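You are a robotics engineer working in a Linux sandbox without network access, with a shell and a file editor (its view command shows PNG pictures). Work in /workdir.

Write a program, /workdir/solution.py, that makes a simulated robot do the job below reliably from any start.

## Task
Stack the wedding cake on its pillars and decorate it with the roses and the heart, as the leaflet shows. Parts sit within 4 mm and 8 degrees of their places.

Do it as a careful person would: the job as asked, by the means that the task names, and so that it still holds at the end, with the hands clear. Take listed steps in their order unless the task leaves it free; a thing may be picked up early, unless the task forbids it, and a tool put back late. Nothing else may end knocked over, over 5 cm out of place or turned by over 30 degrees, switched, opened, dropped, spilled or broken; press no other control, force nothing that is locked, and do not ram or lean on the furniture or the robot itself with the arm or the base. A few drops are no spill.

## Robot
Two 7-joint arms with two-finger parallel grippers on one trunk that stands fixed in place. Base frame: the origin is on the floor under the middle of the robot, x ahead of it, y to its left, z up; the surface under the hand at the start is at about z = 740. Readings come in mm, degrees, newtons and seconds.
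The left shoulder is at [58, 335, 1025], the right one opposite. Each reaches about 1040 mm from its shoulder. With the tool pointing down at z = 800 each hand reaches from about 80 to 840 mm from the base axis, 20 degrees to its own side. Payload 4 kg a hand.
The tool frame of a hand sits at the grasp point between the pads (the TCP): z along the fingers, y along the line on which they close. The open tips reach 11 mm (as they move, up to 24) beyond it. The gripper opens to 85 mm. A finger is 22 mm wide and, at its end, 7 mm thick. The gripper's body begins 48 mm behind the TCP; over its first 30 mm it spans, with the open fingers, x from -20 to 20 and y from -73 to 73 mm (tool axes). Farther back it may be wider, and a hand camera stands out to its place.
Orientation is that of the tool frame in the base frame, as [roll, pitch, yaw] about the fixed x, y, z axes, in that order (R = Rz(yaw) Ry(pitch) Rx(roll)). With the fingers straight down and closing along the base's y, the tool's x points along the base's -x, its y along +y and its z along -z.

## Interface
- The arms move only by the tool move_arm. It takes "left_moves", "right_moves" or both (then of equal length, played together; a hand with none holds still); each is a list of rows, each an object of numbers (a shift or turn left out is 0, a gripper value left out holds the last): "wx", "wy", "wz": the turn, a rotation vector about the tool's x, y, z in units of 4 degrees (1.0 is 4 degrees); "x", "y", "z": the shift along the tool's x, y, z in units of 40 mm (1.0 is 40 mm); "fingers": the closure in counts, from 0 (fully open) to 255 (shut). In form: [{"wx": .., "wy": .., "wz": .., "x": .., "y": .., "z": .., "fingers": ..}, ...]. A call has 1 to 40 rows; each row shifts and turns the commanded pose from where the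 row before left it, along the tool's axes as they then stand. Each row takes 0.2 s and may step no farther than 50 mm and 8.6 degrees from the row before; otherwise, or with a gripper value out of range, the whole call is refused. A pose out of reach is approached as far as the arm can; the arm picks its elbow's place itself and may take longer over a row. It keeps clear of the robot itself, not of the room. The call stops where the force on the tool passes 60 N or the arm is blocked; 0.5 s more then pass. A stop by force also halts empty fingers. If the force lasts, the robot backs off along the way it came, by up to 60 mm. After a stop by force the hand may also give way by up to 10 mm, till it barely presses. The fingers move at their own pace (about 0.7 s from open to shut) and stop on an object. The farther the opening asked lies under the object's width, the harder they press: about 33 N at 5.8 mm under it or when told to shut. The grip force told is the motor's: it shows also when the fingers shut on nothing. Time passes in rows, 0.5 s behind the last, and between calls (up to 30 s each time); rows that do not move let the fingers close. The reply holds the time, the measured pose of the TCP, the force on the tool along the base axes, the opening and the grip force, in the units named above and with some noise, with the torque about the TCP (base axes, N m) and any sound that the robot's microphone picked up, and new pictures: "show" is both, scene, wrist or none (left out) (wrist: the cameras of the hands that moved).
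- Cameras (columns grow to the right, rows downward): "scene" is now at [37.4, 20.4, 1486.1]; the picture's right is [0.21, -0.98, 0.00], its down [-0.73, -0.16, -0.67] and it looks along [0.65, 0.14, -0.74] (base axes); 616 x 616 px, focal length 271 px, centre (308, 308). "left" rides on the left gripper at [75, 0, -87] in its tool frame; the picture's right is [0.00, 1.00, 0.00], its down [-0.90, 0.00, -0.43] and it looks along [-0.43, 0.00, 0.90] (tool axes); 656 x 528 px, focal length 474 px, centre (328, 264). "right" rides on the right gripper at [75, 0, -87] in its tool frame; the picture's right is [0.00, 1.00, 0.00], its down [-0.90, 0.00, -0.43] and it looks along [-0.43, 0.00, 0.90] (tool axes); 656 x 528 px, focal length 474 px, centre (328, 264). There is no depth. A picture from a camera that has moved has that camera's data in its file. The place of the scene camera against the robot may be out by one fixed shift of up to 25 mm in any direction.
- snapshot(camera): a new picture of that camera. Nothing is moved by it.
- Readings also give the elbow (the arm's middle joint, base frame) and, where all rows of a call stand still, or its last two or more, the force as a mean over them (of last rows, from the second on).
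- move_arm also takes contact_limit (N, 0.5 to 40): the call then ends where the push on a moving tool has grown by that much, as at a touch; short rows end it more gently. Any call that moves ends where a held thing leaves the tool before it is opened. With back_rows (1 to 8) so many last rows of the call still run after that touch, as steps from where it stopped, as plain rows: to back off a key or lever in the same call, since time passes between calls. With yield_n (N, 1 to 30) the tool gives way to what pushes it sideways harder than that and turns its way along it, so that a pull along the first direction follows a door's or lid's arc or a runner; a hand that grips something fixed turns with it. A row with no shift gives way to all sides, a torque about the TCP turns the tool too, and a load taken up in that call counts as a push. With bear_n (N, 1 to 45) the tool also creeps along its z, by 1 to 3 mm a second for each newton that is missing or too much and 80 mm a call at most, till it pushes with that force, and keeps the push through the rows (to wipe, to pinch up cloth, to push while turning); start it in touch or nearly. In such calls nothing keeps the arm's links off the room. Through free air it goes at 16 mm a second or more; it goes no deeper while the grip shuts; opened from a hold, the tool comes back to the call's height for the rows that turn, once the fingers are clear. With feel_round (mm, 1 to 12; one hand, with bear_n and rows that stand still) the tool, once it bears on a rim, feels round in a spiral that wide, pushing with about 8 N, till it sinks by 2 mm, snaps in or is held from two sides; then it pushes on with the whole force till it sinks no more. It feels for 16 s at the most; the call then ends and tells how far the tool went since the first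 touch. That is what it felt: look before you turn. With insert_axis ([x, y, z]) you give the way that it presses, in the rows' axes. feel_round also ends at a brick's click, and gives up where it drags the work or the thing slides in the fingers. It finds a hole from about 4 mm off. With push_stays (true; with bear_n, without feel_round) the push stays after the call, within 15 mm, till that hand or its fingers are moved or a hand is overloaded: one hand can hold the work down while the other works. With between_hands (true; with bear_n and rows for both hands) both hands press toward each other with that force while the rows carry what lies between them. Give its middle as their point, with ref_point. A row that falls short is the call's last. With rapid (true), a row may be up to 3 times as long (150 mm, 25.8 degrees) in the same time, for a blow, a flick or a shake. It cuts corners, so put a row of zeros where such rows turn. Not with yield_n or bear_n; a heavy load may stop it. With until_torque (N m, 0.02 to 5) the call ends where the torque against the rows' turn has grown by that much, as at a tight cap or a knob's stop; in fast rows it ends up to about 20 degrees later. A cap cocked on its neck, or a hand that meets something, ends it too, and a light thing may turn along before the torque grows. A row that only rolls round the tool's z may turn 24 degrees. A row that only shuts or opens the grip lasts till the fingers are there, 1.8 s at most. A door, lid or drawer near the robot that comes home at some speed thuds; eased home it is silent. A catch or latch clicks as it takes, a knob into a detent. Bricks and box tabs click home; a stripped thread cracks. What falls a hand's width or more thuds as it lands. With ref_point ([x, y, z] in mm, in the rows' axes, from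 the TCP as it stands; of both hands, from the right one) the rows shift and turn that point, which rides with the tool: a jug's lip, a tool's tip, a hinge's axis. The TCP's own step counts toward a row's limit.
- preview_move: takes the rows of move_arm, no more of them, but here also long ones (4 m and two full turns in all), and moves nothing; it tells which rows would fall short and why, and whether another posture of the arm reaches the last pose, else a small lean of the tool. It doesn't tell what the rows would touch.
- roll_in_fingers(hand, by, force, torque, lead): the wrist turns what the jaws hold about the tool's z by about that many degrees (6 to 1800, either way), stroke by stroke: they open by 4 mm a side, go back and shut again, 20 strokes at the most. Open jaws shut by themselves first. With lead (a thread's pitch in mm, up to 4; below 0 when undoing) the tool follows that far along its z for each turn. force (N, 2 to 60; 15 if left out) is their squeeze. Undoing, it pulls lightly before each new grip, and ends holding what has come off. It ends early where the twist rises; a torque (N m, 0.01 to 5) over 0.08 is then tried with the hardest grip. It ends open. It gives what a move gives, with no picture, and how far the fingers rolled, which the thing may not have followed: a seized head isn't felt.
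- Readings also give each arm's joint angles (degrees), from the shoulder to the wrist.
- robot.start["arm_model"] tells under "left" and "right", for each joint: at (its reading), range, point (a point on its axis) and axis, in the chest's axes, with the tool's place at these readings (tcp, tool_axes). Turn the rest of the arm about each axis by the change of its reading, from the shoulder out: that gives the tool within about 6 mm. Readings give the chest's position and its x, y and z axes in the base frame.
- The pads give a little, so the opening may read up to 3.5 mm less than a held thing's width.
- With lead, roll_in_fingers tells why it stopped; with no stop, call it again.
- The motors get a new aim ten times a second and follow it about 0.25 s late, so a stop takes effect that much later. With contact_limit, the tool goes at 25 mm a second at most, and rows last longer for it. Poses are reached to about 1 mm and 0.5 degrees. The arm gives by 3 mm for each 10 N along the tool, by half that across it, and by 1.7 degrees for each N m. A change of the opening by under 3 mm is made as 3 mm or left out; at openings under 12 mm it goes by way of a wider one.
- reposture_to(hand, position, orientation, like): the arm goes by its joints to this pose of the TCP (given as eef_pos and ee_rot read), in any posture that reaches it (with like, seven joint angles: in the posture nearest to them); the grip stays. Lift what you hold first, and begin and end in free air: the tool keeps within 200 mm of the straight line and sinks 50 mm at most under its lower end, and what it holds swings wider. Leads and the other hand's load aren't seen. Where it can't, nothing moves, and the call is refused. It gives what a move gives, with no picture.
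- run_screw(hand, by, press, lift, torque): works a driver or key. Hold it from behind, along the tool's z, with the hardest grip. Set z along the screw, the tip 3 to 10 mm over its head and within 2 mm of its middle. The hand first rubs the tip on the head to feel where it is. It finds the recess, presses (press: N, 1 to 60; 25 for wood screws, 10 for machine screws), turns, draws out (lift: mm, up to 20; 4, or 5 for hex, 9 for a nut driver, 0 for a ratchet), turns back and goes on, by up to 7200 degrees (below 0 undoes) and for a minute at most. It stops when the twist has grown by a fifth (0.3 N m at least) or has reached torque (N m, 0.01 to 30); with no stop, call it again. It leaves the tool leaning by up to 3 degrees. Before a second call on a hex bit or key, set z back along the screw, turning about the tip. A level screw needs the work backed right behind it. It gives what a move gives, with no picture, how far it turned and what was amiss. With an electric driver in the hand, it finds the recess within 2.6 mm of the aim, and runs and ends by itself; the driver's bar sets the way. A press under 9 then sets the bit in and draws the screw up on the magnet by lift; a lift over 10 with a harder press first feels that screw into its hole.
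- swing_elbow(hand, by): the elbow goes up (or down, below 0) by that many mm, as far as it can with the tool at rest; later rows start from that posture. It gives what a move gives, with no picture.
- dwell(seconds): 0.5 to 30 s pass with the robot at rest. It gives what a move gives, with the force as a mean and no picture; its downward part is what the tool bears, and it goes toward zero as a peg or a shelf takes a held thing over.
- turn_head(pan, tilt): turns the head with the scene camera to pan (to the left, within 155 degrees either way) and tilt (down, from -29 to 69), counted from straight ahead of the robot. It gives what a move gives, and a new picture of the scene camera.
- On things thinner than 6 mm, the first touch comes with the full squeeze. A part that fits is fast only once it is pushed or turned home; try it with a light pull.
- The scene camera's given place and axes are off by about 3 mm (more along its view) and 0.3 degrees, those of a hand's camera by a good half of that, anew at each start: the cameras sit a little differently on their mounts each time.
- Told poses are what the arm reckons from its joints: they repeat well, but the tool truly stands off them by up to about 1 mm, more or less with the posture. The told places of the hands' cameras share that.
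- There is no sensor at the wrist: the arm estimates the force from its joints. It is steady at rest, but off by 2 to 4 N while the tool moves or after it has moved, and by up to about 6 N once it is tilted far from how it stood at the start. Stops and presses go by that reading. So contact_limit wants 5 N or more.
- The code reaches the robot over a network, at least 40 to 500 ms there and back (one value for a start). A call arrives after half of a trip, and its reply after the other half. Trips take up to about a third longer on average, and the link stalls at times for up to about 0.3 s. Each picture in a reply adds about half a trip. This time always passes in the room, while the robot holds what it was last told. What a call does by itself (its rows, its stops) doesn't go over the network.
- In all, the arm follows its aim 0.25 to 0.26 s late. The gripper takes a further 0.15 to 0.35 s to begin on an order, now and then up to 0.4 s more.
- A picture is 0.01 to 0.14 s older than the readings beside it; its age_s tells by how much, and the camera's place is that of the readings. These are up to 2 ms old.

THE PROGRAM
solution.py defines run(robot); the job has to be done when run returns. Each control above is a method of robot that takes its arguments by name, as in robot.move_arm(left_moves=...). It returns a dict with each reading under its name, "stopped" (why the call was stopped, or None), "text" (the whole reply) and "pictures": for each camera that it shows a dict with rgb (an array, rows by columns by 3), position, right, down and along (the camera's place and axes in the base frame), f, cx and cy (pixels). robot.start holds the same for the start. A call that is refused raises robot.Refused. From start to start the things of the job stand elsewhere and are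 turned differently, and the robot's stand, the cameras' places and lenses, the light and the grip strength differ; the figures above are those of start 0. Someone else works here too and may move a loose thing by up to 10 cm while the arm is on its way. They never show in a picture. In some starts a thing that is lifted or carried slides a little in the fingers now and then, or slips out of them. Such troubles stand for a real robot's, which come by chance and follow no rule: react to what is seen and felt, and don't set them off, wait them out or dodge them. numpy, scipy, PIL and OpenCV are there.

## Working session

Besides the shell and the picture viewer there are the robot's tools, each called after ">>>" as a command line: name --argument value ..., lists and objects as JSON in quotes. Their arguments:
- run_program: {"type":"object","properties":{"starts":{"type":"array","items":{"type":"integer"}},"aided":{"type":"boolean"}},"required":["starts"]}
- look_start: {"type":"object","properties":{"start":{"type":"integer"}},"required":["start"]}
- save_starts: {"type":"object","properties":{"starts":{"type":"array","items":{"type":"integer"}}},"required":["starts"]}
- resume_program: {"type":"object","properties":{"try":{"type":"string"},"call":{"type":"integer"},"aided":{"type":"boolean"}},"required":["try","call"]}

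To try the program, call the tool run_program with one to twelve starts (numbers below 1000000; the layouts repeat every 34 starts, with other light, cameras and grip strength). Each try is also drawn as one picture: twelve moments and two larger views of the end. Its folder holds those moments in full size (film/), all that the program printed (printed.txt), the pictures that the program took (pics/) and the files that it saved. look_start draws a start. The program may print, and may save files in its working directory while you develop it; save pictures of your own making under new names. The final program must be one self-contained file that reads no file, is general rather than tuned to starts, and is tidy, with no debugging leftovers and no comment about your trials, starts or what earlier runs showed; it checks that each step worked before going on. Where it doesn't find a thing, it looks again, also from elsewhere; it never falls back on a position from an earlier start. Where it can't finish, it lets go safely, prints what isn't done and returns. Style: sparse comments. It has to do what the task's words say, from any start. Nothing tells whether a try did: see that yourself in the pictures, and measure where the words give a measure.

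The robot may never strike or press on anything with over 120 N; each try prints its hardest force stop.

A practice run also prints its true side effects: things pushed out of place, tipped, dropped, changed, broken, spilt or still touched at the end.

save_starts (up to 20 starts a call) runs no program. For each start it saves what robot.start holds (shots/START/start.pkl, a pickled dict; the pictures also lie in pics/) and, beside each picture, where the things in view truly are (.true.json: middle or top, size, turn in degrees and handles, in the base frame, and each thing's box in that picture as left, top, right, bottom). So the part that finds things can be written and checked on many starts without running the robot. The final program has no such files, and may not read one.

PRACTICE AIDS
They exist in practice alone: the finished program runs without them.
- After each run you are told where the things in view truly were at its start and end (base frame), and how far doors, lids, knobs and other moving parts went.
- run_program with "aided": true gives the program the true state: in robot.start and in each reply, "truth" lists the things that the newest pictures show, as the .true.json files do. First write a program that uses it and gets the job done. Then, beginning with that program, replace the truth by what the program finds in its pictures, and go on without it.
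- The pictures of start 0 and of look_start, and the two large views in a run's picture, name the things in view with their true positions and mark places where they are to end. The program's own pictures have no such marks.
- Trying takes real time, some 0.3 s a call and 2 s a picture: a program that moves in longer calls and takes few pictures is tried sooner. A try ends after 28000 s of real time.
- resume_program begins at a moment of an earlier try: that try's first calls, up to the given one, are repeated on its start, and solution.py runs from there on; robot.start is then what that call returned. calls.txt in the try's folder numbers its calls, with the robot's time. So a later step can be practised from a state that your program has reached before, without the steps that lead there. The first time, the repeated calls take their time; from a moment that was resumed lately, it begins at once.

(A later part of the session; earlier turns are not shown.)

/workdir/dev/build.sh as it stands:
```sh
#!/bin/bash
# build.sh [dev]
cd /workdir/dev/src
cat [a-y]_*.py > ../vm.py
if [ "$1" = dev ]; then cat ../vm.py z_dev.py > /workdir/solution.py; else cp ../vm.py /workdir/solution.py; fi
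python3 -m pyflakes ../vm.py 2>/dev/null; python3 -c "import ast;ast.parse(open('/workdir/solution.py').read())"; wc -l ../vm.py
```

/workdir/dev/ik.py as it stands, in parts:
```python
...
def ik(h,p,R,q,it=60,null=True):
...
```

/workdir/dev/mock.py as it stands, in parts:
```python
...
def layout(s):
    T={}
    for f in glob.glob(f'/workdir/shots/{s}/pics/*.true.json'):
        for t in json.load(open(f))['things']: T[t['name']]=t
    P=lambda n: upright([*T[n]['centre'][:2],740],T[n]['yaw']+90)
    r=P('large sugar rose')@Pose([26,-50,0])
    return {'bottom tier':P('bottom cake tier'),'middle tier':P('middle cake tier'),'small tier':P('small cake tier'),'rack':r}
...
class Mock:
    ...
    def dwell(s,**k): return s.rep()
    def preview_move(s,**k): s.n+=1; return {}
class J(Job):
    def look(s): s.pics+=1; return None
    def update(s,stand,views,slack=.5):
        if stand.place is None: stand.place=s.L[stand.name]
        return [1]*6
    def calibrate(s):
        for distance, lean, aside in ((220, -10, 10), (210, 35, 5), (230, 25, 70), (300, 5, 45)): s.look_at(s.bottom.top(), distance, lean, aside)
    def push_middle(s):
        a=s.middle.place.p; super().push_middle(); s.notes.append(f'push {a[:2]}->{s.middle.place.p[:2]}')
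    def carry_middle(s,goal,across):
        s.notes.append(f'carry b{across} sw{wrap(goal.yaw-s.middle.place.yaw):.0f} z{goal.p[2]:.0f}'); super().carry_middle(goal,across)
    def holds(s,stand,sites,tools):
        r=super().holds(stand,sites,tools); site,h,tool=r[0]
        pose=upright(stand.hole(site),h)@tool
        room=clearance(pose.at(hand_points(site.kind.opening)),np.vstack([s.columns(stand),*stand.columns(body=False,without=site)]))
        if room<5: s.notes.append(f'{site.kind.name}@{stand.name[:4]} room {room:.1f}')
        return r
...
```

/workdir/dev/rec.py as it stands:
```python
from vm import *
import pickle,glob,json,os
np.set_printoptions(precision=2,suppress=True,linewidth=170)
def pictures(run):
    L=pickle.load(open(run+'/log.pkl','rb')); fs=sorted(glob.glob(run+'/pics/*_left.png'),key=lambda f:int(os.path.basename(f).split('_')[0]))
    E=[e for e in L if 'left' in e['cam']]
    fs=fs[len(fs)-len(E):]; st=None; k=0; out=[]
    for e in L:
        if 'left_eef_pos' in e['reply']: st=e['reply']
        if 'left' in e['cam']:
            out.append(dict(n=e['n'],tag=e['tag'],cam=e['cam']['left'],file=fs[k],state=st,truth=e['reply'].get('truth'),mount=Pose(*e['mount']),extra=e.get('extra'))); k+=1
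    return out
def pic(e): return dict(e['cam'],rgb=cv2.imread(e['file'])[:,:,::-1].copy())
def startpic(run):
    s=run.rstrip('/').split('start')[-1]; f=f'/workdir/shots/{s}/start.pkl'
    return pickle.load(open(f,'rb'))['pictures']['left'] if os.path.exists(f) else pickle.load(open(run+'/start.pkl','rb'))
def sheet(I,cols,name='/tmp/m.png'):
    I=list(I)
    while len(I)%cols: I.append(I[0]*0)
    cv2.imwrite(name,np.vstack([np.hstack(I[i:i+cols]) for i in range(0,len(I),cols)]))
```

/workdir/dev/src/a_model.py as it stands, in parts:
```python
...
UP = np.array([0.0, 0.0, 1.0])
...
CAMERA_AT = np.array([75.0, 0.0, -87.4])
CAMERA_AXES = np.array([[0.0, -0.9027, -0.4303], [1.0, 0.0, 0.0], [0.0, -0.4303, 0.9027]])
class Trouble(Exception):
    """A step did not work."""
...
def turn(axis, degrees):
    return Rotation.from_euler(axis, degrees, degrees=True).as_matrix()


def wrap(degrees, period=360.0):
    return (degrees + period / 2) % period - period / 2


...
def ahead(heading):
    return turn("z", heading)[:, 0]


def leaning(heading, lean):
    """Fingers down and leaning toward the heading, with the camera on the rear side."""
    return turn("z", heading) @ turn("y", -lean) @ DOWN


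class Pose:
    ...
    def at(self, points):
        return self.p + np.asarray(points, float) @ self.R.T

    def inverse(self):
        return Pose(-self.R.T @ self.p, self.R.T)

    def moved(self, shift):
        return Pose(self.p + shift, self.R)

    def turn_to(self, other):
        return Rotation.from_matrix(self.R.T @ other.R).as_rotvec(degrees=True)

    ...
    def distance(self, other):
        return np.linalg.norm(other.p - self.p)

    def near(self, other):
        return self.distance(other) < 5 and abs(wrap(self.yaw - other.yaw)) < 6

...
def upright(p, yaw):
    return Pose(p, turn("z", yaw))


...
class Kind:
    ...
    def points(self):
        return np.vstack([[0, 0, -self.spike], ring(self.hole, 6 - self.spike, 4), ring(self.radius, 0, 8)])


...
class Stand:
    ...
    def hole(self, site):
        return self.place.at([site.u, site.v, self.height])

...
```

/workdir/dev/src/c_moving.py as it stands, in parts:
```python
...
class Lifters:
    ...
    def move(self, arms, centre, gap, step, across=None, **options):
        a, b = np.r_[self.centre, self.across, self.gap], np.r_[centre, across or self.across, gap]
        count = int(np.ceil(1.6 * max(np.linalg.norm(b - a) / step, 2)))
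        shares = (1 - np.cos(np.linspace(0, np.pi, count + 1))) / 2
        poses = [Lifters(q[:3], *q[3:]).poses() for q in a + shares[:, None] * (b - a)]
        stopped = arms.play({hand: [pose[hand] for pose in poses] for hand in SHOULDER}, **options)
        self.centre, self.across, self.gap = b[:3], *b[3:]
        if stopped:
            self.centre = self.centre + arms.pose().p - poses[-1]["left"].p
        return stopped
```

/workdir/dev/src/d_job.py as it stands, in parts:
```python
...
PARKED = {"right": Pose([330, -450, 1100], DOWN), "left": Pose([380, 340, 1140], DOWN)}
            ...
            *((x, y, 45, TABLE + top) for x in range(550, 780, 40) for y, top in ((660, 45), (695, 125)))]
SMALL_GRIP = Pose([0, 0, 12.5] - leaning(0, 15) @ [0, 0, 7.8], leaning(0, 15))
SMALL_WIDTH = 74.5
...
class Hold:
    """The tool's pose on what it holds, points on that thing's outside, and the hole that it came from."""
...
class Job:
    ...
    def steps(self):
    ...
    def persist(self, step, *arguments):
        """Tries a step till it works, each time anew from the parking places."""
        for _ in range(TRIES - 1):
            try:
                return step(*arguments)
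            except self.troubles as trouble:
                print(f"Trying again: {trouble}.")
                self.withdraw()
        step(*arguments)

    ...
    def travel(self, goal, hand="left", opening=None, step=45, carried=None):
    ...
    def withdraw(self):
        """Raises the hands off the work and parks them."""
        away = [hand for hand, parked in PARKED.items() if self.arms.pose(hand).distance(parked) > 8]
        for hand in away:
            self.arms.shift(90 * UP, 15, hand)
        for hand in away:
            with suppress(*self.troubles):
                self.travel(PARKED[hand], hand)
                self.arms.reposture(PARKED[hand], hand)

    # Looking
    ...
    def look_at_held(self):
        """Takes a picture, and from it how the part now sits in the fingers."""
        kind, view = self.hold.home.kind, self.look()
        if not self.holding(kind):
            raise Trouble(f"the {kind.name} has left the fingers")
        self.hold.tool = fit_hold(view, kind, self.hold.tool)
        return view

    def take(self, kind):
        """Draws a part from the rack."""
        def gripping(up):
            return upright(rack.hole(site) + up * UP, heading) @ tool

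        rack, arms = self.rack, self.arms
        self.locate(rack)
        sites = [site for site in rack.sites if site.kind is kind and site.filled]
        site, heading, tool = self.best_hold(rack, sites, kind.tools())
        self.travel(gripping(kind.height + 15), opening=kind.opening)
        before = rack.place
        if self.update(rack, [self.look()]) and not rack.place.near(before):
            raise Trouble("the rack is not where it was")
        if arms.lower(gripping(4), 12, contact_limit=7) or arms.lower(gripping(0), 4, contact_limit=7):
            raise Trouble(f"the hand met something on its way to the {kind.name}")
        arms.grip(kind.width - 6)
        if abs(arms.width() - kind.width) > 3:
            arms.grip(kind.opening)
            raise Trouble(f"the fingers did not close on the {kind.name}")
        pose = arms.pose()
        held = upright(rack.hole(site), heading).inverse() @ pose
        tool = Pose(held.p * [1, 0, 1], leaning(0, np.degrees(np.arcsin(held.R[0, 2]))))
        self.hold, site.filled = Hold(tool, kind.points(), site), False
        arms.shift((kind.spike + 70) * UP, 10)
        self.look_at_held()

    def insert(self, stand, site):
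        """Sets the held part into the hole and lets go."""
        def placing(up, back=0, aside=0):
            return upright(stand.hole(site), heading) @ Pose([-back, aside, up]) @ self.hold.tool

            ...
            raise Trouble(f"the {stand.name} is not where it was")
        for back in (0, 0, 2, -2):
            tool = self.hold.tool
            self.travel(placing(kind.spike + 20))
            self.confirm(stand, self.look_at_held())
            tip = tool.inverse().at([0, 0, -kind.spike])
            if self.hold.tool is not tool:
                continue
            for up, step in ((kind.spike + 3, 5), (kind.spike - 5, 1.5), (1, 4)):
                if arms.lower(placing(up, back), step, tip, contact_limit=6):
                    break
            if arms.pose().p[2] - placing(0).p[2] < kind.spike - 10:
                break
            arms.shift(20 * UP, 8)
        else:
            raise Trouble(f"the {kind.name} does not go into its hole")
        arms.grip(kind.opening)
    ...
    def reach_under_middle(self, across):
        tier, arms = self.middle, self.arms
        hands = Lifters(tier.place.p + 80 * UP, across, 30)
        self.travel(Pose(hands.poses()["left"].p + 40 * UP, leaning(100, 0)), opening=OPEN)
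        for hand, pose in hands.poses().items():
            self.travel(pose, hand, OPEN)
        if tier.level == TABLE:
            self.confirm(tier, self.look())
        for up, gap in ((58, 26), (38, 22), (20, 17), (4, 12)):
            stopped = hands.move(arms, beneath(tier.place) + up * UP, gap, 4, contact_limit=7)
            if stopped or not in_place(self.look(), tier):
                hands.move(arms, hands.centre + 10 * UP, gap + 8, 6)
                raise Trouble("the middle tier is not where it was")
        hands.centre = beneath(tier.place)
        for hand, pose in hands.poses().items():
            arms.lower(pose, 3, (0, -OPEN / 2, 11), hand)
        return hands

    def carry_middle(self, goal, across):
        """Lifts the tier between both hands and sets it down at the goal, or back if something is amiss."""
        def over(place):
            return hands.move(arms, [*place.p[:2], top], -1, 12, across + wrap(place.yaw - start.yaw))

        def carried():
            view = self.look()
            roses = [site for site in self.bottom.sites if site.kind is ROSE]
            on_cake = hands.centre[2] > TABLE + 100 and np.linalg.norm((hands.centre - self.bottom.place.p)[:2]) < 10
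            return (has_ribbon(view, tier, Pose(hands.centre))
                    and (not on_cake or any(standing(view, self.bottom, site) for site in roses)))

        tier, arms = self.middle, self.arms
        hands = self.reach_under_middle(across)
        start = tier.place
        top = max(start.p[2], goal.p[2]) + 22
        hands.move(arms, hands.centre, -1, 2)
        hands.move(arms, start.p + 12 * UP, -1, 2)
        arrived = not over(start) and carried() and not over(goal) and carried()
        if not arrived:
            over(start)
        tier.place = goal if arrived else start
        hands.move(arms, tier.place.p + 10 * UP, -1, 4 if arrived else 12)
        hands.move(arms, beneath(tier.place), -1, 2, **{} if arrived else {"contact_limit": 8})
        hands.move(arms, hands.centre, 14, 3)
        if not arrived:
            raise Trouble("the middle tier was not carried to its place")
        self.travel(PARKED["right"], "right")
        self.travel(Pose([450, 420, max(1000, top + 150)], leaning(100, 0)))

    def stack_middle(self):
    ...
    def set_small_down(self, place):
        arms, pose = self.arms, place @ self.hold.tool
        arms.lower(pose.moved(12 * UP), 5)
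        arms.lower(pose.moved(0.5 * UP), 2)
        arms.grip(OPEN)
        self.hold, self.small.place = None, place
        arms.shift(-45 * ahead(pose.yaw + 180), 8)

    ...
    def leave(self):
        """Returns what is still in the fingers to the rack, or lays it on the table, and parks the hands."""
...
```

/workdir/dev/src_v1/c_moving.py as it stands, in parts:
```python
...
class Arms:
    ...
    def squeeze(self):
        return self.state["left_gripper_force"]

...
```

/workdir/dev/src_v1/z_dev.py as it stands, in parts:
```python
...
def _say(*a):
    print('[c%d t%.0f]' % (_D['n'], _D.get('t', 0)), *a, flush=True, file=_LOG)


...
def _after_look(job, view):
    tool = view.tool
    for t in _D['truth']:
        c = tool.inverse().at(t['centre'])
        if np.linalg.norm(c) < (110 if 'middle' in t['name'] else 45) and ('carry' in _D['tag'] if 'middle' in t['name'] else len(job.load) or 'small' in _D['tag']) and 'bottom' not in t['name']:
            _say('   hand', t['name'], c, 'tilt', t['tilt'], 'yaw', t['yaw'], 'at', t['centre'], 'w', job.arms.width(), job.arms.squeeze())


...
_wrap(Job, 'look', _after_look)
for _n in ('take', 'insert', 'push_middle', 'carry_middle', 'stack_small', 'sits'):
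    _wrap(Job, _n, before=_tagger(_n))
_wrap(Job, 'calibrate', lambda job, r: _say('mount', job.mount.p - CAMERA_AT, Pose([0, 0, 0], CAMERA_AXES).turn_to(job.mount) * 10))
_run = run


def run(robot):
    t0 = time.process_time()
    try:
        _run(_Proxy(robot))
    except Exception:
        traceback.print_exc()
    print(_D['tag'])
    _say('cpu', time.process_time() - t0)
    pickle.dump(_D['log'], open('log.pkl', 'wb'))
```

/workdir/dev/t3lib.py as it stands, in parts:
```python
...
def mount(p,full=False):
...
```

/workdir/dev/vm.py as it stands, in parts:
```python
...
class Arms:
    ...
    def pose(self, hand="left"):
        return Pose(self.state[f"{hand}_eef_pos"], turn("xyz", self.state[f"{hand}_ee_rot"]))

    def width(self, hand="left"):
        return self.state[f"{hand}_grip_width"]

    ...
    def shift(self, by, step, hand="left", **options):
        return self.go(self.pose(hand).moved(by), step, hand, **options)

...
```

```bash
cd /workdir/dev; python3 - <<'E'
p='src/d_job.py'; s=open(p).read()
def rep(a,b):
    global s
    assert s.count(a)==1,(s.count(a),a); s=s.replace(a,b)
rep('''        for hand in away:
            self.arms.shift(90 * UP, 15, hand)
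        for hand in away:
            with suppress(*self.troubles):
''','''        for hand in away:
            self.arms.shift(np.clip(1170 - self.arms.pose(hand).p[2], 0, 90) * UP, 15, hand)
        for hand in away:
            with suppress(*self.troubles):
                if hand == "left" and self.arms.pose().R[0, 0] > 0.4:
                    self.travel(Pose(PARKED[hand].p, HALF_TURNED))
''')
rep('SMALL_GRIP =','HALF_TURNED = leaning(100, 0)\nSMALL_GRIP =')
rep('''40 * UP, leaning(100, 0)), opening''','''40 * UP, HALF_TURNED), opening''')
rep('''        self.travel(PARKED["right"], "right")
        self.travel(Pose([450, 420, max(1000, top + 150)], leaning(100, 0)))
''','''        self.withdraw()
''')
rep('hands.centre, 14, 3)','hands.centre, 17, 3)')
rep('arms.shift(-45 * ahead(pose.yaw + 180), 8)','arms.shift(45 * ahead(pose.yaw), 8)')
rep('''        pose = arms.pose()
        held = upright(rack.hole(site), heading).inverse() @ pose
        tool = Pose(held.p * [1, 0, 1], leaning(0, np.degrees(np.arcsin(held.R[0, 2]))))
        self.hold, site.filled = Hold(tool, kind.points(), site), False
        arms.shift((kind.spike + 70) * UP, 10)
        self.look_at_held()
''','''        pose = arms.pose()
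        self.hold, site.filled = Hold(tool, kind.points(), site), False
        if arms.shift((kind.spike + 8) * UP, 8):
            raise Trouble(f"the {kind.name} did not come out of the rack")
        self.travel(pose.moved((kind.spike + 70) * UP - 30 * ahead(heading)))
        before = rack.place
        if self.update(rack, [self.look()]) and rack.place.near(before):
            held = upright(rack.hole(site), heading).inverse() @ pose
            self.hold.tool = Pose(held.p * [1, 0, 1], leaning(0, np.degrees(np.arcsin(held.R[0, 2]))))
        self.look_at_held()
''')
rep('(kind.spike - 5, 1.5), (1, 4))','(kind.spike - 5, 1.5), (1.5, 4))')
open(p,'w').write(s)

p='src/z_dev.py'; s=open(p).read()
rep("len(job.load) or","job.hold or")
rep("job.arms.width(), job.arms.squeeze())","job.arms.width(), job.arms.state['left_gripper_force'])")
rep("< (110 if 'middle' in t['name'] else 45)","< (110 if 'middle' in t['name'] else 60 if 'heart' in t['name'] else 45)")
rep("('take', 'insert', 'push_middle', 'carry_middle', 'stack_small', 'sits')","('take', 'insert', 'trace', 'push_middle', 'carry_middle', 'stack_small', 'check_seat')")
rep("_say('mount', job.mount.p - CAMERA_AT, Pose([0, 0, 0], CAMERA_AXES).turn_to(job.mount) * 10))","_say('mount', job.mount.p - CAMERA_AT))")
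rep("_run = run\n","""_run = run
_print = print


def print(*a, **k):
    if 'file' not in k: _say('PRINT', *a)
    _print(*a, **k)


_fit_hold = fit_hold


def fit_hold(view, kind, tool):
    new = _fit_hold(view, kind, tool)
    if new is not tool: _say('REFIT', kind.name, (tool @ new.inverse()).at([0, 0, -kind.spike]) + [0, 0, kind.spike], 'pitch', tool.turn_to(new))
    return new


""")
open(p,'w').write(s)

p='mock.py'; s=open(p).read()
s=s[:s.index('class J(Job)')]+'''    def reposture_to(s,hand,position,orientation,like):
        s.P[hand]=Pose(position,turn('xyz',orientation))
        if s.useik: s.q[hand]=IK.ik(hand,s.P[hand].p,s.P[hand].R,like,40)[0]
        return s.rep()
vm.in_place=vm.has_ribbon=vm.standing=lambda *a:True
vm.fit_hold=lambda v,k,t:t
vm.View=lambda *a:None
class J(Job):
    def look(s): s.pics+=1; return None
    def update(s,stand,views,slack=.5):
        if stand.place is None: stand.place=s.L[stand.name]
        return [1]*6
    def calibrate(s): pass
    def persist(s,step,*a): return step(*a)
    def push_middle(s):
        a=s.middle.place.p; super().push_middle(); s.notes.append(f'push {a[:2]}->{s.middle.place.p[:2]}')
    def carry_middle(s,goal,across):
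        s.notes.append(f'carry b{across} sw{wrap(goal.yaw-s.middle.place.yaw):.0f} z{goal.p[2]:.0f}'); super().carry_middle(goal,across)
    def withdraw(s):
        super().withdraw()
        for h in PARKED:
            if s.arms.pose(h).distance(PARKED[h])>1: s.notes.append('NOT PARKED '+h)
def displace(L,rng):
    R={'bottom tier':112,'middle tier':72,'small tier':41,'rack':150}
    n=rng.choice(['middle tier','small tier'])
    while True:
        p=L[n].p+ahead(rng.uniform(0,360))*rng.uniform(40,100)
        if all(np.linalg.norm(p-L[o].p)>R[o]+R[n]+8 for o in L if o!=n) and p[0]+R[n]<790 and p[1]+R[n]<610: break
    L[n]=upright(p,L[n].yaw+rng.uniform(-10,10)); return f'{n[:3]}{p[:2]}'
if __name__=='__main__':
  useik='ik' in sys.argv; seeds=[int(a[1:]) for a in sys.argv[1:] if a[0]=='m']
  for st,seed in product([int(a) for a in sys.argv[1:] if a.isdigit()] or range(20),seeds or [None]):
    t0=time.process_time(); m=Mock(st,useik); j=J(m); j.L=layout(st); j.pics=0; j.notes=[]; steps=j.steps()
    if seed is not None:
        j.notes.append(displace(j.L,np.random.default_rng(seed*100+st))); steps=[steps[0],steps[4],steps[6]]
        for x in j.bottom.sites+j.rack.sites[:1]+j.rack.sites[2:6]+j.rack.sites[10:]: x.filled=not x.filled
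    try:
        for name,step in steps: m.tag=name; step()
        j.leave(); res='ok'
    except Trouble as e:
        import traceback; res=f'FAIL {name}: {e} '+' '.join(f'{f.name}:{f.lineno}' for f in traceback.extract_tb(e.__traceback__)[2:])
    print(st,res,'calls',m.n,'rows',m.rows,'pics',j.pics,'cpu %.0f'%(time.process_time()-t0),'|','; '.join(j.notes),m.worst or '',flush=True)
'''
s=s.replace("    def preview_move(s,**k): s.n+=1; return {}\n    def","    def preview_move(s,**k): s.n+=1; return {}\n    def")
open(p,'w').write(s)
E
./build.sh dev; (python3 mock.py ik 0 1 2 3 4 5 6 7 8 9 > /tmp/a.txt 2>&1 & python3 mock.py ik 10 11 12 13 14 15 16 17 18 19 > /tmp/b.txt 2>&1; wait); cat /tmp/a.txt /tmp/b.txt
```

```text
1188 ../vm.py
0 ok calls 361 rows 2239 pics 133 cpu 8 | push [586. 409.]->[455. 336.]; carry b90 sw0 z887 
1 ok calls 361 rows 2266 pics 133 cpu 7 | push [572. 417.]->[429. 334.]; carry b95 sw-9 z887 
2 ok calls 361 rows 2264 pics 133 cpu 7 | push [579. 436.]->[404. 351.]; carry b70 sw23 z887 
3 ok calls 362 rows 2265 pics 133 cpu 8 | push [516. 426.]->[375. 374.]; carry b105 sw-20 z887 {('the short pillars', 'left'): np.float64(0.5)}
4 ok calls 360 rows 2257 pics 133 cpu 8 | push [525. 434.]->[451. 360.]; carry b85 sw7 z887 
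5 ok calls 361 rows 2234 pics 133 cpu 8 | push [541. 410.]->[437. 350.]; carry b85 sw8 z887 
6 ok calls 361 rows 2256 pics 133 cpu 8 | push [516. 438.]->[432. 352.]; carry b70 sw24 z887 
7 ok calls 361 rows 2248 pics 133 cpu 8 | push [568. 445.]->[440. 341.]; carry b75 sw22 z887 
8 ok calls 362 rows 2246 pics 133 cpu 8 | push [488. 408.]->[371. 382.]; carry b100 sw-20 z887 
9 ok calls 360 rows 2247 pics 133 cpu 8 | push [589. 445.]->[438. 348.]; carry b90 sw7 z887 {('the heart', 'left'): np.float64(-3.6)}
10 ok calls 362 rows 2284 pics 133 cpu 8 | push [576. 422.]->[415. 386.]; carry b80 sw13 z887 {('the heart', 'left'): np.float64(-6.0)}
11 ok calls 362 rows 2290 pics 133 cpu 7 | push [541. 444.]->[388. 383.]; carry b85 sw17 z887 {('the heart', 'left'): np.float64(-5.4)}
12 ok calls 361 rows 2247 pics 133 cpu 7 | push [521. 420.]->[438. 356.]; carry b80 sw15 z887 
13 ok calls 362 rows 2292 pics 133 cpu 8 | push [540. 441.]->[372. 375.]; carry b100 sw-18 z887 {('the short pillars', 'left'): np.float64(-3.2), ('the heart', 'left'): np.float64(-3.6)}
14 ok calls 362 rows 2257 pics 133 cpu 8 | push [585. 425.]->[449. 362.]; carry b100 sw-17 z887 
15 ok calls 361 rows 2261 pics 133 cpu 7 | push [526. 445.]->[463. 343.]; carry b90 sw2 z887 
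16 ok calls 362 rows 2294 pics 133 cpu 7 | push [580. 445.]->[377. 391.]; carry b80 sw8 z887 {('the heart', 'left'): np.float64(-3.1)}
17 ok calls 362 rows 2251 pics 133 cpu 8 | push [544. 418.]->[435. 368.]; carry b70 sw25 z887 
18 ok calls 362 rows 2273 pics 133 cpu 8 | push [489. 416.]->[390. 381.]; carry b80 sw19 z887 
19 ok calls 361 rows 2251 pics 133 cpu 9 | push [564. 434.]->[446. 342.]; carry b90 sw2 z887 
```

```bash
cd /workdir/dev; (python3 mock.py m1 m2 m3 m4 m5 0 1 2 3 4 5 6 7 8 9 > /tmp/a.txt 2>&1 & python3 mock.py m1 m2 m3 m4 m5 10 11 12 13 14 15 16 17 18 19 > /tmp/b.txt 2>&1; wait); cat /tmp/a.txt /tmp/b.txt | grep -c " ok "; cat /tmp/a.txt /tmp/b.txt | grep -v " ok " | sed 's/calls.*|/|/' | cut -c1-200
```

```text
61
0 FAIL the middle tier: there is no way to draw the middle tier into the open persist:55 stack_middle:1076 push_middle:57 push_middle:1004 | sma[701. 466.] 
1 FAIL the small tier: there is no room for the hand at the small tier persist:55 stack_small:1141 small_heading:1092 | sma[694. 355.]; push [572. 417.]->[429. 334.]; carry b95 sw-9 z887 
5 FAIL the small tier: there is no free way for the left hand persist:55 stack_small:1143 travel:758 | sma[669. 350.]; push [541. 410.]->[437. 350.]; carry b85 sw8 z887 
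6 FAIL the middle tier: there is no way to draw the middle tier into the open persist:55 stack_middle:1076 push_middle:57 push_middle:1004 | sma[620. 508.] 
7 FAIL the small tier: there is no free way for the left hand persist:55 stack_small:1143 travel:758 | sma[682. 359.]; push [568. 445.]->[440. 341.]; carry b75 sw22 z887 
8 FAIL the small tier: there is no room for the hand at the small tier persist:55 stack_small:1141 small_heading:1092 | sma[659. 321.]; push [488. 408.]->[371. 382.]; carry b100 sw-20 z887 
8 FAIL the small tier: there is no room for the hand at the small tier persist:55 stack_small:1141 small_heading:1092 | sma[594. 342.]; push [488. 408.]->[372. 339.]; carry b100 sw-20 z887 
9 FAIL the small tier: there is no room for the hand at the small tier persist:55 stack_small:1141 small_heading:1092 | sma[726. 329.]; push [589. 445.]->[438. 348.]; carry b90 sw7 z887 
9 FAIL the small tier: there is no room for the hand at the small tier persist:55 stack_small:1141 small_heading:1092 | sma[704. 343.]; push [589. 445.]->[438. 348.]; carry b90 sw7 z887 
9 FAIL the small tier: there is no room for the hand at the small tier persist:55 stack_small:1141 small_heading:1092 | sma[689. 351.]; push [589. 445.]->[438. 348.]; carry b90 sw7 z887 
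Traceback (most recent call last):
  File "/workdir/dev/mock.py", line 79, in <module>
    for name,step in steps: m.tag=name; step()
                                        ~~~~^^
  File "/workdir/dev/vm.py", line 723, in <lambda>
    ("the middle tier", lambda: self.persist(self.stack_middle)),
                                ~~~~~~~~~~~~^^^^^^^^^^^^^^^^^^^
  File "/workdir/dev/mock.py", line 55, in persist
    def persist(s,step,*a): return step(*a)
                                   ~~~~^^^^
  File "/workdir/dev/vm.py", line 1074, in stack_middle
    self.carry_middle(turned, across)
    ~~~~~~~~~~~~~~~~~^^^^^^^^^^^^^^^^
  File "/workdir/dev/mock.py", line 59, in carry_middle
    s.notes.append(f'carry b{across} sw{wrap(goal.yaw-s.middle.place.yaw):.0f} z{goal.p[2]:.0f}'); super().carry_middle(goal,across)
                                                                                                   ~~~~~~~~~~~~~~~~~~~~^^^^^^^^^^^^^
  File "/workdir/dev/vm.py", line 1052, in carry_middle
    arrived = not over(start) and carried() and not over(goal) and carried()
                                                    ~~~~^^^^^^
  File "/workdir/dev/vm.py", line 1037, in over
    return hands.move(arms, [*place.p[:2], top], -1, 12, across + wrap(place.yaw - start.yaw))
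           ~~~~~~~~~~^^^^^^^^^^^^^^^^^^^^^^^^^^^^^^^^^^^^^^^^^^^^^^^^^^^^^^^^^^^^^^^^^^^^^^^^^
  File "/workdir/dev/vm.py", line 665, in move
    stopped = arms.play({hand: [pose[hand] for pose in poses] for hand in SHOULDER}, **options)
  File "/workdir/dev/vm.py", line 605, in play
    self.state = self.robot.move_arm(**{name: part[k:k + 40] for name, part in moves.items()}, **options)
                 ~~~~~~~~~~~~~~~~~~~^^^^^^^^^^^^^^^^^^^^^^^^^^^^^^^^^^^^^^^^^^^^^^^^^^^^^^^^^^^^^^^^^^^^^
  File "/workdir/dev/mock.py", line 32, in move_arm
    assert np.linalg.norm(d)<=50 and np.linalg.norm(w)<=8.6,(d,w)
           ^^^^^^^^^^^^^^^^^^^^^^^^^^^^^^^^^^^^^^^^^^^^^^^^
AssertionError: (array([8., 0., 0.]), array([ 0., -7.,  5.]))
```

```bash
cd /workdir/dev; python3 - <<'E'
p='src/c_moving.py'; s=open(p).read()
a="max(np.linalg.norm(b - a) / step, 2)"
assert a in s
s=s.replace(a,"max(np.linalg.norm((b - a) * [1, 1, 1, 4, 1]) / step, 2)")
open(p,'w').write(s)
E
./build.sh dev; cat > moved.py <<'E'
import pickle,sys,glob,numpy as np
np.set_printoptions(precision=0,suppress=True,linewidth=200)
for run in sys.argv[1:]:
    L=pickle.load(open(run+'/log.pkl','rb')); last={}; st=None
    for e in L:
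        if 'left_eef_pos' in e['reply']: st=e['reply']
        for t in e['reply'].get('truth') or []:
            n=t['name']
            if not('tier' in n or n=='heart topper'): continue
            p=np.array([*t['centre'][:2],t['foot_top_z'][0]],float)
            if n in last and p[2]<765 and last[n][0][2]<765 and np.linalg.norm(p-last[n][0])>9 and not(n[0]=='m' and ('push' in e['tag'] or 'carry' in e['tag'] and np.linalg.norm(p-last[n][0])>110)):
                print(run[-11:],e['n'],e['tag'],'|',n,last[n][0],'c',last[n][2],'->',p,'d %.0f'%np.linalg.norm(p-last[n][0]),'yaw',last[n][1],t['yaw'],'others',*[f"{k[:3]}{v[0][:2]}" for k,v in last.items() if k!=n and 'tier' in k])
            last[n]=(p,t['yaw'],e['n'])
E
python3 moved.py ../runs/019* ../runs/02*
```

```text
1188 ../vm.py
/019_start1 290 carry_middle   | middle cake tier [425. 386. 740.] c 289 -> [424. 386. 750.] d 10 yaw -91.0 -91.0 others bot[641. 198.] sma[736. 405.]
/019_start1 425 stack_small  | small cake tier [736. 405. 740.] c 424 -> [736. 405. 759.] d 19 yaw -71.0 -71.0 others bot[641. 198.] mid[642. 198.]
/019_start2 284 carry_middle   | middle cake tier [398. 369. 740.] c 283 -> [398. 369. 750.] d 10 yaw -113.0 -114.0 others bot[616. 196.] sma[734. 411.]
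/019_start2 416 stack_small  | small cake tier [734. 410. 740.] c 415 -> [734. 410. 759.] d 19 yaw -80.0 -80.0 others bot[616. 196.] mid[616. 196.]
/019_start3 425 stack_small  | small cake tier [699. 429. 740.] c 424 -> [699. 428. 760.] d 20 yaw -68.0 -68.0 others bot[595. 176.] mid[596. 177.]
/019_start4 280 carry_middle   | middle cake tier [525. 434. 740.] c 279 -> [525. 434. 750.] d 10 yaw -92.0 -92.0 others bot[663. 198.] sma[706. 383.]
/019_start4 411 stack_small  | small cake tier [706. 383. 740.] c 410 -> [706. 384. 760.] d 20 yaw -97.0 -97.0 others bot[663. 198.] mid[664. 199.]
020_start10 407 stack_small  | small cake tier [719. 443. 740.] c 406 -> [661. 426. 740.] d 60 yaw -88.0 -78.0 others bot[643. 183.] mid[644. 183.]
020_start10 416 stack_small  | small cake tier [662. 425. 740.] c 415 -> [661. 426. 760.] d 20 yaw -79.0 -79.0 others bot[643. 183.] mid[644. 183.]
020_start11 425 stack_small  | small cake tier [738. 420. 740.] c 424 -> [738. 419. 759.] d 19 yaw -88.0 -88.0 others bot[603. 185.] mid[603. 185.]
020_start12 402 stack_small  | small cake tier [693. 363. 740.] c 401 -> [776. 402. 740.] d 92 yaw -96.0 -88.0 others bot[653. 181.] mid[653. 180.]
/020_start5 280 carry_middle   | middle cake tier [541. 410. 740.] c 279 -> [541. 410. 750.] d 10 yaw -97.0 -97.0 others bot[654. 169.] sma[714. 353.]
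/020_start5 411 stack_small  | small cake tier [714. 354. 740.] c 410 -> [712. 353. 755.] d 15 yaw -90.0 -90.0 others bot[654. 169.] mid[654. 169.]
/020_start6 289 carry_middle   | middle cake tier [517. 438. 740.] c 288 -> [516. 439. 751.] d 11 yaw -111.0 -111.0 others bot[650. 202.] sma[696. 444.]
/020_start6 420 stack_small  | small cake tier [696. 443. 740.] c 419 -> [696. 443. 759.] d 19 yaw -111.0 -111.0 others bot[650. 202.] mid[650. 203.]
/020_start7 290 carry_middle   | middle cake tier [441. 342. 740.] c 289 -> [441. 341. 749.] d 9 yaw -110.0 -110.0 others bot[656. 177.] sma[719. 429.]
/020_start7 421 stack_small  | small cake tier [719. 429. 740.] c 420 -> [719. 429. 759.] d 19 yaw -92.0 -92.0 others bot[656. 177.] mid[655. 177.]
/020_start9 416 stack_small  | small cake tier [738. 374. 740.] c 415 -> [739. 374. 759.] d 19 yaw -93.0 -93.0 others bot[652. 185.] mid[652. 187.]
021_start14 416 stack_small  | small cake tier [740. 399. 740.] c 415 -> [740. 399. 759.] d 19 yaw -83.0 -83.0 others bot[664. 180.] mid[665. 180.]
021_start15 280 carry_middle   | middle cake tier [526. 445. 740.] c 279 -> [526. 445. 751.] d 11 yaw -88.0 -88.0 others bot[678. 189.] sma[662. 452.]
021_start15 412 stack_small  | small cake tier [663. 451. 740.] c 411 -> [663. 451. 759.] d 19 yaw -100.0 -99.0 others bot[678. 189.] mid[679. 189.]
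021_start16 425 stack_small  | small cake tier [730. 384. 740.] c 424 -> [730. 384. 760.] d 20 yaw -90.0 -90.0 others bot[592. 196.] mid[592. 195.]
021_start17 408 stack_small  | small cake tier [732. 432. 740.] c 407 -> [731. 432. 759.] d 19 yaw -81.0 -81.0 others bot[649. 180.] mid[649. 180.]
021_start18 270 carry_middle   | middle cake tier [489. 416. 740.] c 269 -> [530. 380. 740.] d 55 yaw -101.0 -101.0 others bot[609. 189.] sma[667. 444.]
021_start19 415 stack_small  | small cake tier [714. 400. 740.] c 414 -> [713. 400. 760.] d 20 yaw -99.0 -99.0 others bot[661. 170.] mid[662. 170.]
021_start34 416 stack_small  | small cake tier [746. 426. 740.] c 415 -> [745. 425. 759.] d 19 yaw -96.0 -96.0 others bot[667. 183.] mid[667. 184.]
021_start35 431 stack_small  | small cake tier [736. 405. 740.] c 430 -> [736. 405. 760.] d 20 yaw -71.0 -71.0 others bot[641. 198.] mid[640. 197.]
021_start37 425 stack_small  | small cake tier [700. 428. 740.] c 424 -> [699. 428. 760.] d 20 yaw -68.0 -68.0 others bot[595. 175.] mid[596. 176.]
021_start38 280 carry_middle   | middle cake tier [525. 434. 740.] c 279 -> [525. 434. 750.] d 10 yaw -92.0 -92.0 others bot[663. 198.] sma[706. 383.]
021_start38 411 stack_small  | small cake tier [706. 382. 740.] c 410 -> [706. 382. 760.] d 20 yaw -97.0 -97.0 others bot[663. 198.] mid[664. 199.]
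```

>>> run_program --starts '[12,13,18,36]' --aided true

```text
start 12: the program ran to its end; ended at 489 s after 407 calls; force stops 0; side effects: none; picture: runs/022_start12/film.png
truly, at the start (base frame, mm): bottom cake tier middle [653.0, 181.0, 781.0], turned -85.0 degrees; middle cake tier middle [521.0, 420.0, 773.0], turned -100.0 degrees; small cake tier middle [693.0, 363.0, 769.0], turned -96.0 degrees; long pillar middle [659.0, -59.0, 802.0], turned -114.0 degrees; short pillar middle [612.0, -38.0, 796.0], turned -114.0 degrees; sugar rose middle [517.0, 4.0, 781.0], turned -114.0 degrees; long pillar middle [639.0, -105.0, 802.0], turned -114.0 degrees; short pillar middle [591.0, -84.0, 796.0], turned -114.0 degrees; sugar rose middle [496.0, -41.0, 781.0], turned -114.0 degrees; long pillar middle [619.0, -151.0, 802.0], turned -114.0 degrees; short pillar middle [571.0, -129.0, 796.0], turned -114.0 degrees; sugar rose middle [476.0, -87.0, 781.0], turned -114.0 degrees; long pillar middle [598.0, -196.0, 802.0], turned -114.0 degrees; short pillar middle [551.0, -175.0, 796.0], turned -114.0 degrees; sugar rose middle [456.0, -133.0, 781.0], turned -114.0 degrees; large sugar rose middle [554.0, -40.0, 783.0], turned -114.0 degrees
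truly, at the end (base frame, mm): bottom cake tier middle [653.0, 181.0, 781.0], turned -85.0 degrees; middle cake tier middle [521.0, 420.0, 773.0], turned -100.0 degrees; small cake tier middle [693.0, 363.0, 769.0], turned -96.0 degrees; long pillar middle [692.0, 147.0, 843.0], turned -87.0 degrees; short pillar middle [612.0, -38.0, 796.0], turned -114.0 degrees; sugar rose middle [583.0, 174.0, 821.0], turned -94.0 degrees; long pillar middle [686.0, 219.0, 843.0], turned -67.0 degrees; short pillar middle [591.0, -84.0, 796.0], turned -114.0 degrees; sugar rose middle [648.0, 250.0, 821.0], turned -135.0 degrees; long pillar middle [620.0, 142.0, 843.0], turned -81.0 degrees; short pillar middle [571.0, -129.0, 796.0], turned -114.0 degrees; sugar rose middle [658.0, 110.0, 821.0], turned -138.0 degrees; long pillar middle [614.0, 213.0, 843.0], turned -88.0 degrees; short pillar middle [551.0, -175.0, 796.0], turned -114.0 degrees; sugar rose middle [722.0, 187.0, 821.0], turned -133.0 degrees; large sugar rose middle [653.0, 180.0, 823.0], turned -90.0 degrees
Trying again: the middle tier is not where it was.
Trying again: the middle tier is not where it was.
Trying again: the middle tier is not where it was.
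Trying again: the middle tier is not where it was.
Trying again: the middle tier is not where it was.
Trying again: the middle tier is not where it was.
Stopped: the middle tier is not where it was. Not done: the middle tier, the short pillars, the small tier, the heart.
push_middle

start 13: the program ran to its end; ended at 521 s after 434 calls; force stops 0; side effects: none; picture: runs/022_start13/film.png
truly, at the start (base frame, mm): bottom cake tier middle [587.0, 195.0, 781.0], turned -95.0 degrees; middle cake tier middle [540.0, 441.0, 773.0], turned -77.0 degrees; small cake tier middle [708.0, 383.0, 769.0], turned -105.0 degrees; long pillar middle [648.0, -13.0, 802.0], turned -71.0 degrees; short pillar middle [599.0, -30.0, 796.0], turned -71.0 degrees; sugar rose middle [501.0, -65.0, 781.0], turned -71.0 degrees; long pillar middle [665.0, -60.0, 802.0], turned -71.0 degrees; short pillar middle [616.0, -78.0, 796.0], turned -71.0 degrees; sugar rose middle [518.0, -112.0, 781.0], turned -71.0 degrees; long pillar middle [682.0, -107.0, 802.0], turned -71.0 degrees; short pillar middle [633.0, -125.0, 796.0], turned -71.0 degrees; sugar rose middle [534.0, -159.0, 781.0], turned -71.0 degrees; long pillar middle [698.0, -155.0, 802.0], turned -71.0 degrees; short pillar middle [649.0, -172.0, 796.0], turned -71.0 degrees; sugar rose middle [551.0, -207.0, 781.0], turned -71.0 degrees; large sugar rose middle [559.0, -71.0, 783.0], turned -71.0 degrees
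truly, at the end (base frame, mm): bottom cake tier middle [587.0, 195.0, 781.0], turned -95.0 degrees; middle cake tier middle [540.0, 441.0, 773.0], turned -77.0 degrees; small cake tier middle [708.0, 383.0, 769.0], turned -105.0 degrees; long pillar middle [620.0, 157.0, 843.0], turned -98.0 degrees; short pillar middle [599.0, -30.0, 796.0], turned -71.0 degrees; sugar rose middle [658.0, 189.0, 821.0], turned -44.0 degrees; long pillar middle [625.0, 228.0, 843.0], turned -74.0 degrees; short pillar middle [616.0, -78.0, 796.0], turned -71.0 degrees; sugar rose middle [581.0, 125.0, 821.0], turned -49.0 degrees; long pillar middle [549.0, 162.0, 843.0], turned -95.0 degrees; short pillar middle [632.0, -125.0, 796.0], turned -71.0 degrees; sugar rose middle [593.0, 266.0, 821.0], turned -33.0 degrees; long pillar middle [554.0, 234.0, 843.0], turned -72.0 degrees; short pillar middle [649.0, -172.0, 796.0], turned -71.0 degrees; sugar rose middle [518.0, 201.0, 821.0], turned -52.0 degrees; large sugar rose middle [588.0, 196.0, 823.0], turned -77.0 degrees
Trying again: the middle tier is not where it was.
Trying again: the middle tier is not where it was.
Trying again: the middle tier is not where it was.
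Trying again: the middle tier is not where it was.
Trying again: the middle tier is not where it was.
Trying again: the middle tier is not where it was.
Stopped: the middle tier is not where it was. Not done: the middle tier, the short pillars, the small tier, the heart.
push_middle

start 18: the program ran to its end; ended at 541 s after 459 calls; force stops 0; side effects: none; picture: runs/022_start18/film.png
truly, at the start (base frame, mm): bottom cake tier middle [609.0, 189.0, 781.0], turned -82.0 degrees; middle cake tier middle [489.0, 416.0, 773.0], turned -101.0 degrees; small cake tier middle [667.0, 444.0, 769.0], turned -61.0 degrees; long pillar middle [607.0, -38.0, 802.0], turned -106.0 degrees; short pillar middle [557.0, -24.0, 796.0], turned -106.0 degrees; sugar rose middle [457.0, 5.0, 781.0], turned -106.0 degrees; long pillar middle [593.0, -86.0, 802.0], turned -106.0 degrees; short pillar middle [543.0, -72.0, 796.0], turned -106.0 degrees; sugar rose middle [443.0, -43.0, 781.0], turned -106.0 degrees; long pillar middle [579.0, -134.0, 802.0], turned -106.0 degrees; short pillar middle [529.0, -120.0, 796.0], turned -106.0 degrees; sugar rose middle [429.0, -91.0, 781.0], turned -106.0 degrees; long pillar middle [565.0, -182.0, 802.0], turned -106.0 degrees; short pillar middle [515.0, -168.0, 796.0], turned -106.0 degrees; sugar rose middle [415.0, -139.0, 781.0], turned -106.0 degrees; large sugar rose middle [500.0, -33.0, 783.0], turned -106.0 degrees
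truly, at the end (base frame, mm): bottom cake tier middle [609.0, 189.0, 781.0], turned -82.0 degrees; middle cake tier middle [489.0, 416.0, 773.0], turned -101.0 degrees; small cake tier middle [667.0, 444.0, 769.0], turned -61.0 degrees; long pillar middle [649.0, 158.0, 843.0], turned -88.0 degrees; short pillar middle [557.0, -24.0, 796.0], turned -106.0 degrees; sugar rose middle [540.0, 180.0, 821.0], turned -84.0 degrees; long pillar middle [578.0, 148.0, 843.0], turned -81.0 degrees; short pillar middle [543.0, -72.0, 796.0], turned -106.0 degrees; sugar rose middle [599.0, 259.0, 821.0], turned -125.0 degrees; long pillar middle [569.0, 219.0, 843.0], turned -95.0 degrees; short pillar middle [529.0, -120.0, 796.0], turned -106.0 degrees; sugar rose middle [618.0, 120.0, 821.0], turned -139.0 degrees; long pillar middle [640.0, 230.0, 843.0], turned -72.0 degrees; short pillar middle [515.0, -168.0, 796.0], turned -106.0 degrees; sugar rose middle [678.0, 199.0, 821.0], turned -139.0 degrees; large sugar rose middle [608.0, 190.0, 823.0], turned -81.0 degrees
Trying again: the small tier is not to be seen.
Trying again: the middle tier is not where it was.
Trying again: the middle tier is not where it was.
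Trying again: the middle tier is not where it was.
Trying again: the middle tier is not where it was.
Trying again: the middle tier is not where it was.
Trying again: the middle tier is not where it was.
Stopped: the middle tier is not where it was. Not done: the middle tier, the short pillars, the small tier, the heart.
push_middle

start 36: the program ran to its end; ended at 999 s after 658 calls; force stops 0; side effects: none; picture: runs/022_start36/film.png
truly, at the start (base frame, mm): bottom cake tier middle [615.0, 196.0, 781.0], turned -88.0 degrees; middle cake tier middle [579.0, 436.0, 773.0], turned -111.0 degrees; small cake tier middle [734.0, 411.0, 769.0], turned -79.0 degrees; long pillar middle [718.0, 5.0, 802.0], turned -97.0 degrees; short pillar middle [666.0, 11.0, 796.0], turned -97.0 degrees; sugar rose middle [563.0, 24.0, 781.0], turned -97.0 degrees; long pillar middle [712.0, -44.0, 802.0], turned -97.0 degrees; short pillar middle [660.0, -38.0, 796.0], turned -97.0 degrees; sugar rose middle [557.0, -26.0, 781.0], turned -97.0 degrees; long pillar middle [706.0, -94.0, 802.0], turned -97.0 degrees; short pillar middle [654.0, -88.0, 796.0], turned -97.0 degrees; sugar rose middle [551.0, -76.0, 781.0], turned -97.0 degrees; long pillar middle [700.0, -144.0, 802.0], turned -97.0 degrees; short pillar middle [648.0, -138.0, 796.0], turned -97.0 degrees; sugar rose middle [545.0, -125.0, 781.0], turned -97.0 degrees; large sugar rose middle [612.0, -7.0, 783.0], turned -97.0 degrees
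truly, at the end (base frame, mm): bottom cake tier middle [615.0, 196.0, 781.0], turned -88.0 degrees; middle cake tier middle [616.0, 196.0, 920.0], turned -88.0 degrees; small cake tier middle [734.0, 411.0, 769.0], turned -79.0 degrees; short pillar middle [638.0, 175.0, 967.0], turned -82.0 degrees; sugar rose middle [545.0, 195.0, 821.0], turned -82.0 degrees; long pillar middle [580.0, 159.0, 842.0], turned -90.0 degrees; short pillar middle [637.0, 218.0, 967.0], turned -83.0 degrees; sugar rose middle [613.0, 267.0, 821.0], turned -123.0 degrees; long pillar middle [578.0, 230.0, 842.0], turned -80.0 degrees; short pillar middle [594.0, 216.0, 967.0], turned -115.0 degrees; sugar rose middle [617.0, 127.0, 821.0], turned -138.0 degrees; short pillar middle [595.0, 174.0, 967.0], turned -85.0 degrees; heart topper middle [600.0, -107.0, 796.0], turned -97.0 degrees; spacer ring middle [580.0, -465.0, 745.0], turned -90.0 degrees; ribbed ring middle [580.0, -375.0, 747.0], turned -90.0 degrees
Trying again: the middle tier is not where it was.
Trying again: the middle tier is not where it was.
Trying again: the middle tier is not where it was.
Trying again: the middle tier is not where it was.
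Trying again: the small tier is not where it was.
Trying again: the small tier is not where it was.
Trying again: the small tier is not where it was.
Trying again: the small tier is not where it was.
Trying again: the small tier is not where it was.
Trying again: the small tier is not where it was.
Stopped: the small tier is not where it was. Not done: the small tier, the heart.
stack_small
```

```bash
cd /workdir/dev; grep -n -A8 "push_middle" ../runs/022_start12/dev.txt | head -12 | cut -c1-150; grep -A12 "stack_small" ../runs/022_start36/dev.txt | head -14| cut -c1-170; head -32 ../runs/022_start18/dev.txt | cut -c1-120; python3 - <<'E'
from rec import *
I=[]
E=[e for e in pictures('/workdir/runs/022_start12') if 'push' in e['tag']][:3]
E+=[e for e in pictures('/workdir/runs/022_start36') if 'stack_small' in e['tag']][2:5]
sheet([cv2.resize(cv2.imread(e['file']),None,fx=.6,fy=.6) for e in E],3); print([e['n'] for e in E])
E
```

```text
119:[c276 t329] == push_middle 
120-[c279 t334]  upd middle tier d [522.3 419.3 740. ] -9.9 err [ 1.3 -0.7  0. ] yaw 0.1 
121-[c281 t336]  upd middle tier d [522.1 419.5 740. ] -9.8 err [ 1.1 -0.5 -0. ] yaw 0.2 
122-[c283 t339]  upd middle tier  [522.1 419.5 740. ] -9.8 err [ 1.1 -0.5 -0. ] yaw 0.2 
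123-[c283 t339] PRINT Trying again: the middle tier is not where it was.
124-[c290 t349]  upd bottom tier grrrr [654.4 178.6 740.1] 4.4 err [ 1.4 -2.4  0.1] yaw -0.6 
125-[c293 t351]  upd small tier gd [694.9 361.7 740. ] -6.7 err [ 1.9 -1.3  0. ] yaw -0.7 
126-[c296 t354]  upd middle tier ggdddd [522.8 418.6 740.2] -10.1 err [ 1.8 -1.4  0.2] yaw -0.1 
127:[c296 t354] == push_middle 
128-[c299 t358]  upd middle tier d [522.4 419.4 740. ] -9.8 err [ 1.4 -0.6  0. ] yaw 0.2 
129-[c301 t361]  upd middle tier d [522.1 419.4 740. ] -9.8 err [ 1.1 -0.6 -0. ] yaw 0.2 
130-[c303 t364]  upd middle tier  [522.1 419.4 740. ] -9.8 err [ 1.1 -0.6 -0. ] yaw 0.2 
[c525 t807] == stack_small 
[c528 t809]  upd middle tier gg [616.5 195.3 887.2] 1.7 err [ 0.5 -0.7  0.2] yaw -0.3 
[c531 t813]  upd small tier gd [734.5 411.3 740.1] 10.6 err [0.5 0.3 0.1] yaw -0.4 
[c534 t816]  upd small tier gd [734.  411.4 740. ] 10.8 err [-0.   0.4  0. ] yaw -0.2 
[c536 t819]  upd small tier gd [733.8 411.2 740.1] 10.9 err [-0.2  0.2  0.1] yaw -0.1 
[c540 t826] PRINT Trying again: the small tier is not where it was.
[c544 t835] == stack_small 
[c547 t838]  upd middle tier gg [616.6 195.1 887.2] 1.7 err [ 0.6 -0.9  0.2] yaw -0.3 
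[c550 t842]  upd small tier gd [734.3 411.3 740. ] 10.8 err [0.3 0.3 0. ] yaw -0.2 
[c553 t844]  upd small tier gd [734.4 411.4 740.1] 10.9 err [0.4 0.4 0.1] yaw -0.1 
[c555 t848]  upd small tier g [733.6 411.1 739.8] 10.9 err [-0.4  0.1 -0.2] yaw -0.1 
[c559 t854] PRINT Trying again: the small tier is not where it was.
[c563 t862] == stack_small 
[c566 t865]  upd middle tier gg [616.8 195.3 887.2] 1.8 err [ 0.8 -0.7  0.2] yaw -0.2 
[c3 t7] mount [1.6 0.4 0.4]
[c3 t7]  upd bottom tier ddddddddd [609.5 188.8 740.1] 7.6 err [ 0.5 -0.2  0.1] yaw -0.4 
[c6 t10]  upd bottom tier gddddddddd [609.1 188.8 740.1] 7.7 err [ 0.1 -0.2  0.1] yaw -0.3 
[c9 t12]  upd middle tier  None  
[c9 t12]  upd small tier  None  
[c9 t12]  upd rack  None  
[c12 t15]  upd middle tier  None  
[c12 t15]  upd small tier  None  
[c12 t15]  upd rack  None  
[c15 t18]  upd middle tier  None  
[c15 t18]  upd small tier  None  
[c15 t18]  upd rack  None  
[c18 t20]  upd middle tier  None  
[c18 t20]  upd small tier  None  
[c18 t20]  upd rack  None  
[c21 t23]  upd middle tier dddd [489.7 415.9 739.9] -11.3 err [ 0.7 -0.1 -0.1] yaw -0.3 
[c21 t23]  upd small tier  None  
[c21 t23]  upd rack  None  
[c24 t26]  upd small tier  None  
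[c24 t26]  upd rack rrrr [510.9 -89.4 740. ] -16.3 err [-0.1 -0.8] 
[c27 t29]  upd rack rrrr [511.3 -89.2 740. ] -16.4 err [ 0.3 -0.7] 
[c30 t32]  upd middle tier ggdddd [489.9 415.7 740.1] -11.3 err [ 0.9 -0.3  0.1] yaw -0.3 
[c33 t36]  upd small tier  None  
[c36 t39]  upd small tier  None  
[c39 t42]  upd small tier  None  
[c42 t44]  upd small tier  None  
[c45 t47]  upd small tier  None  
[c48 t50]  upd small tier  None  
[c51 t52]  upd small tier  None  
[c54 t55]  upd small tier  None  
[c57 t58]  upd small tier  None  
[c57 t58] PRINT Trying again: the small tier is not to be seen.
[279, 281, 283, 534, 536, 538]
```

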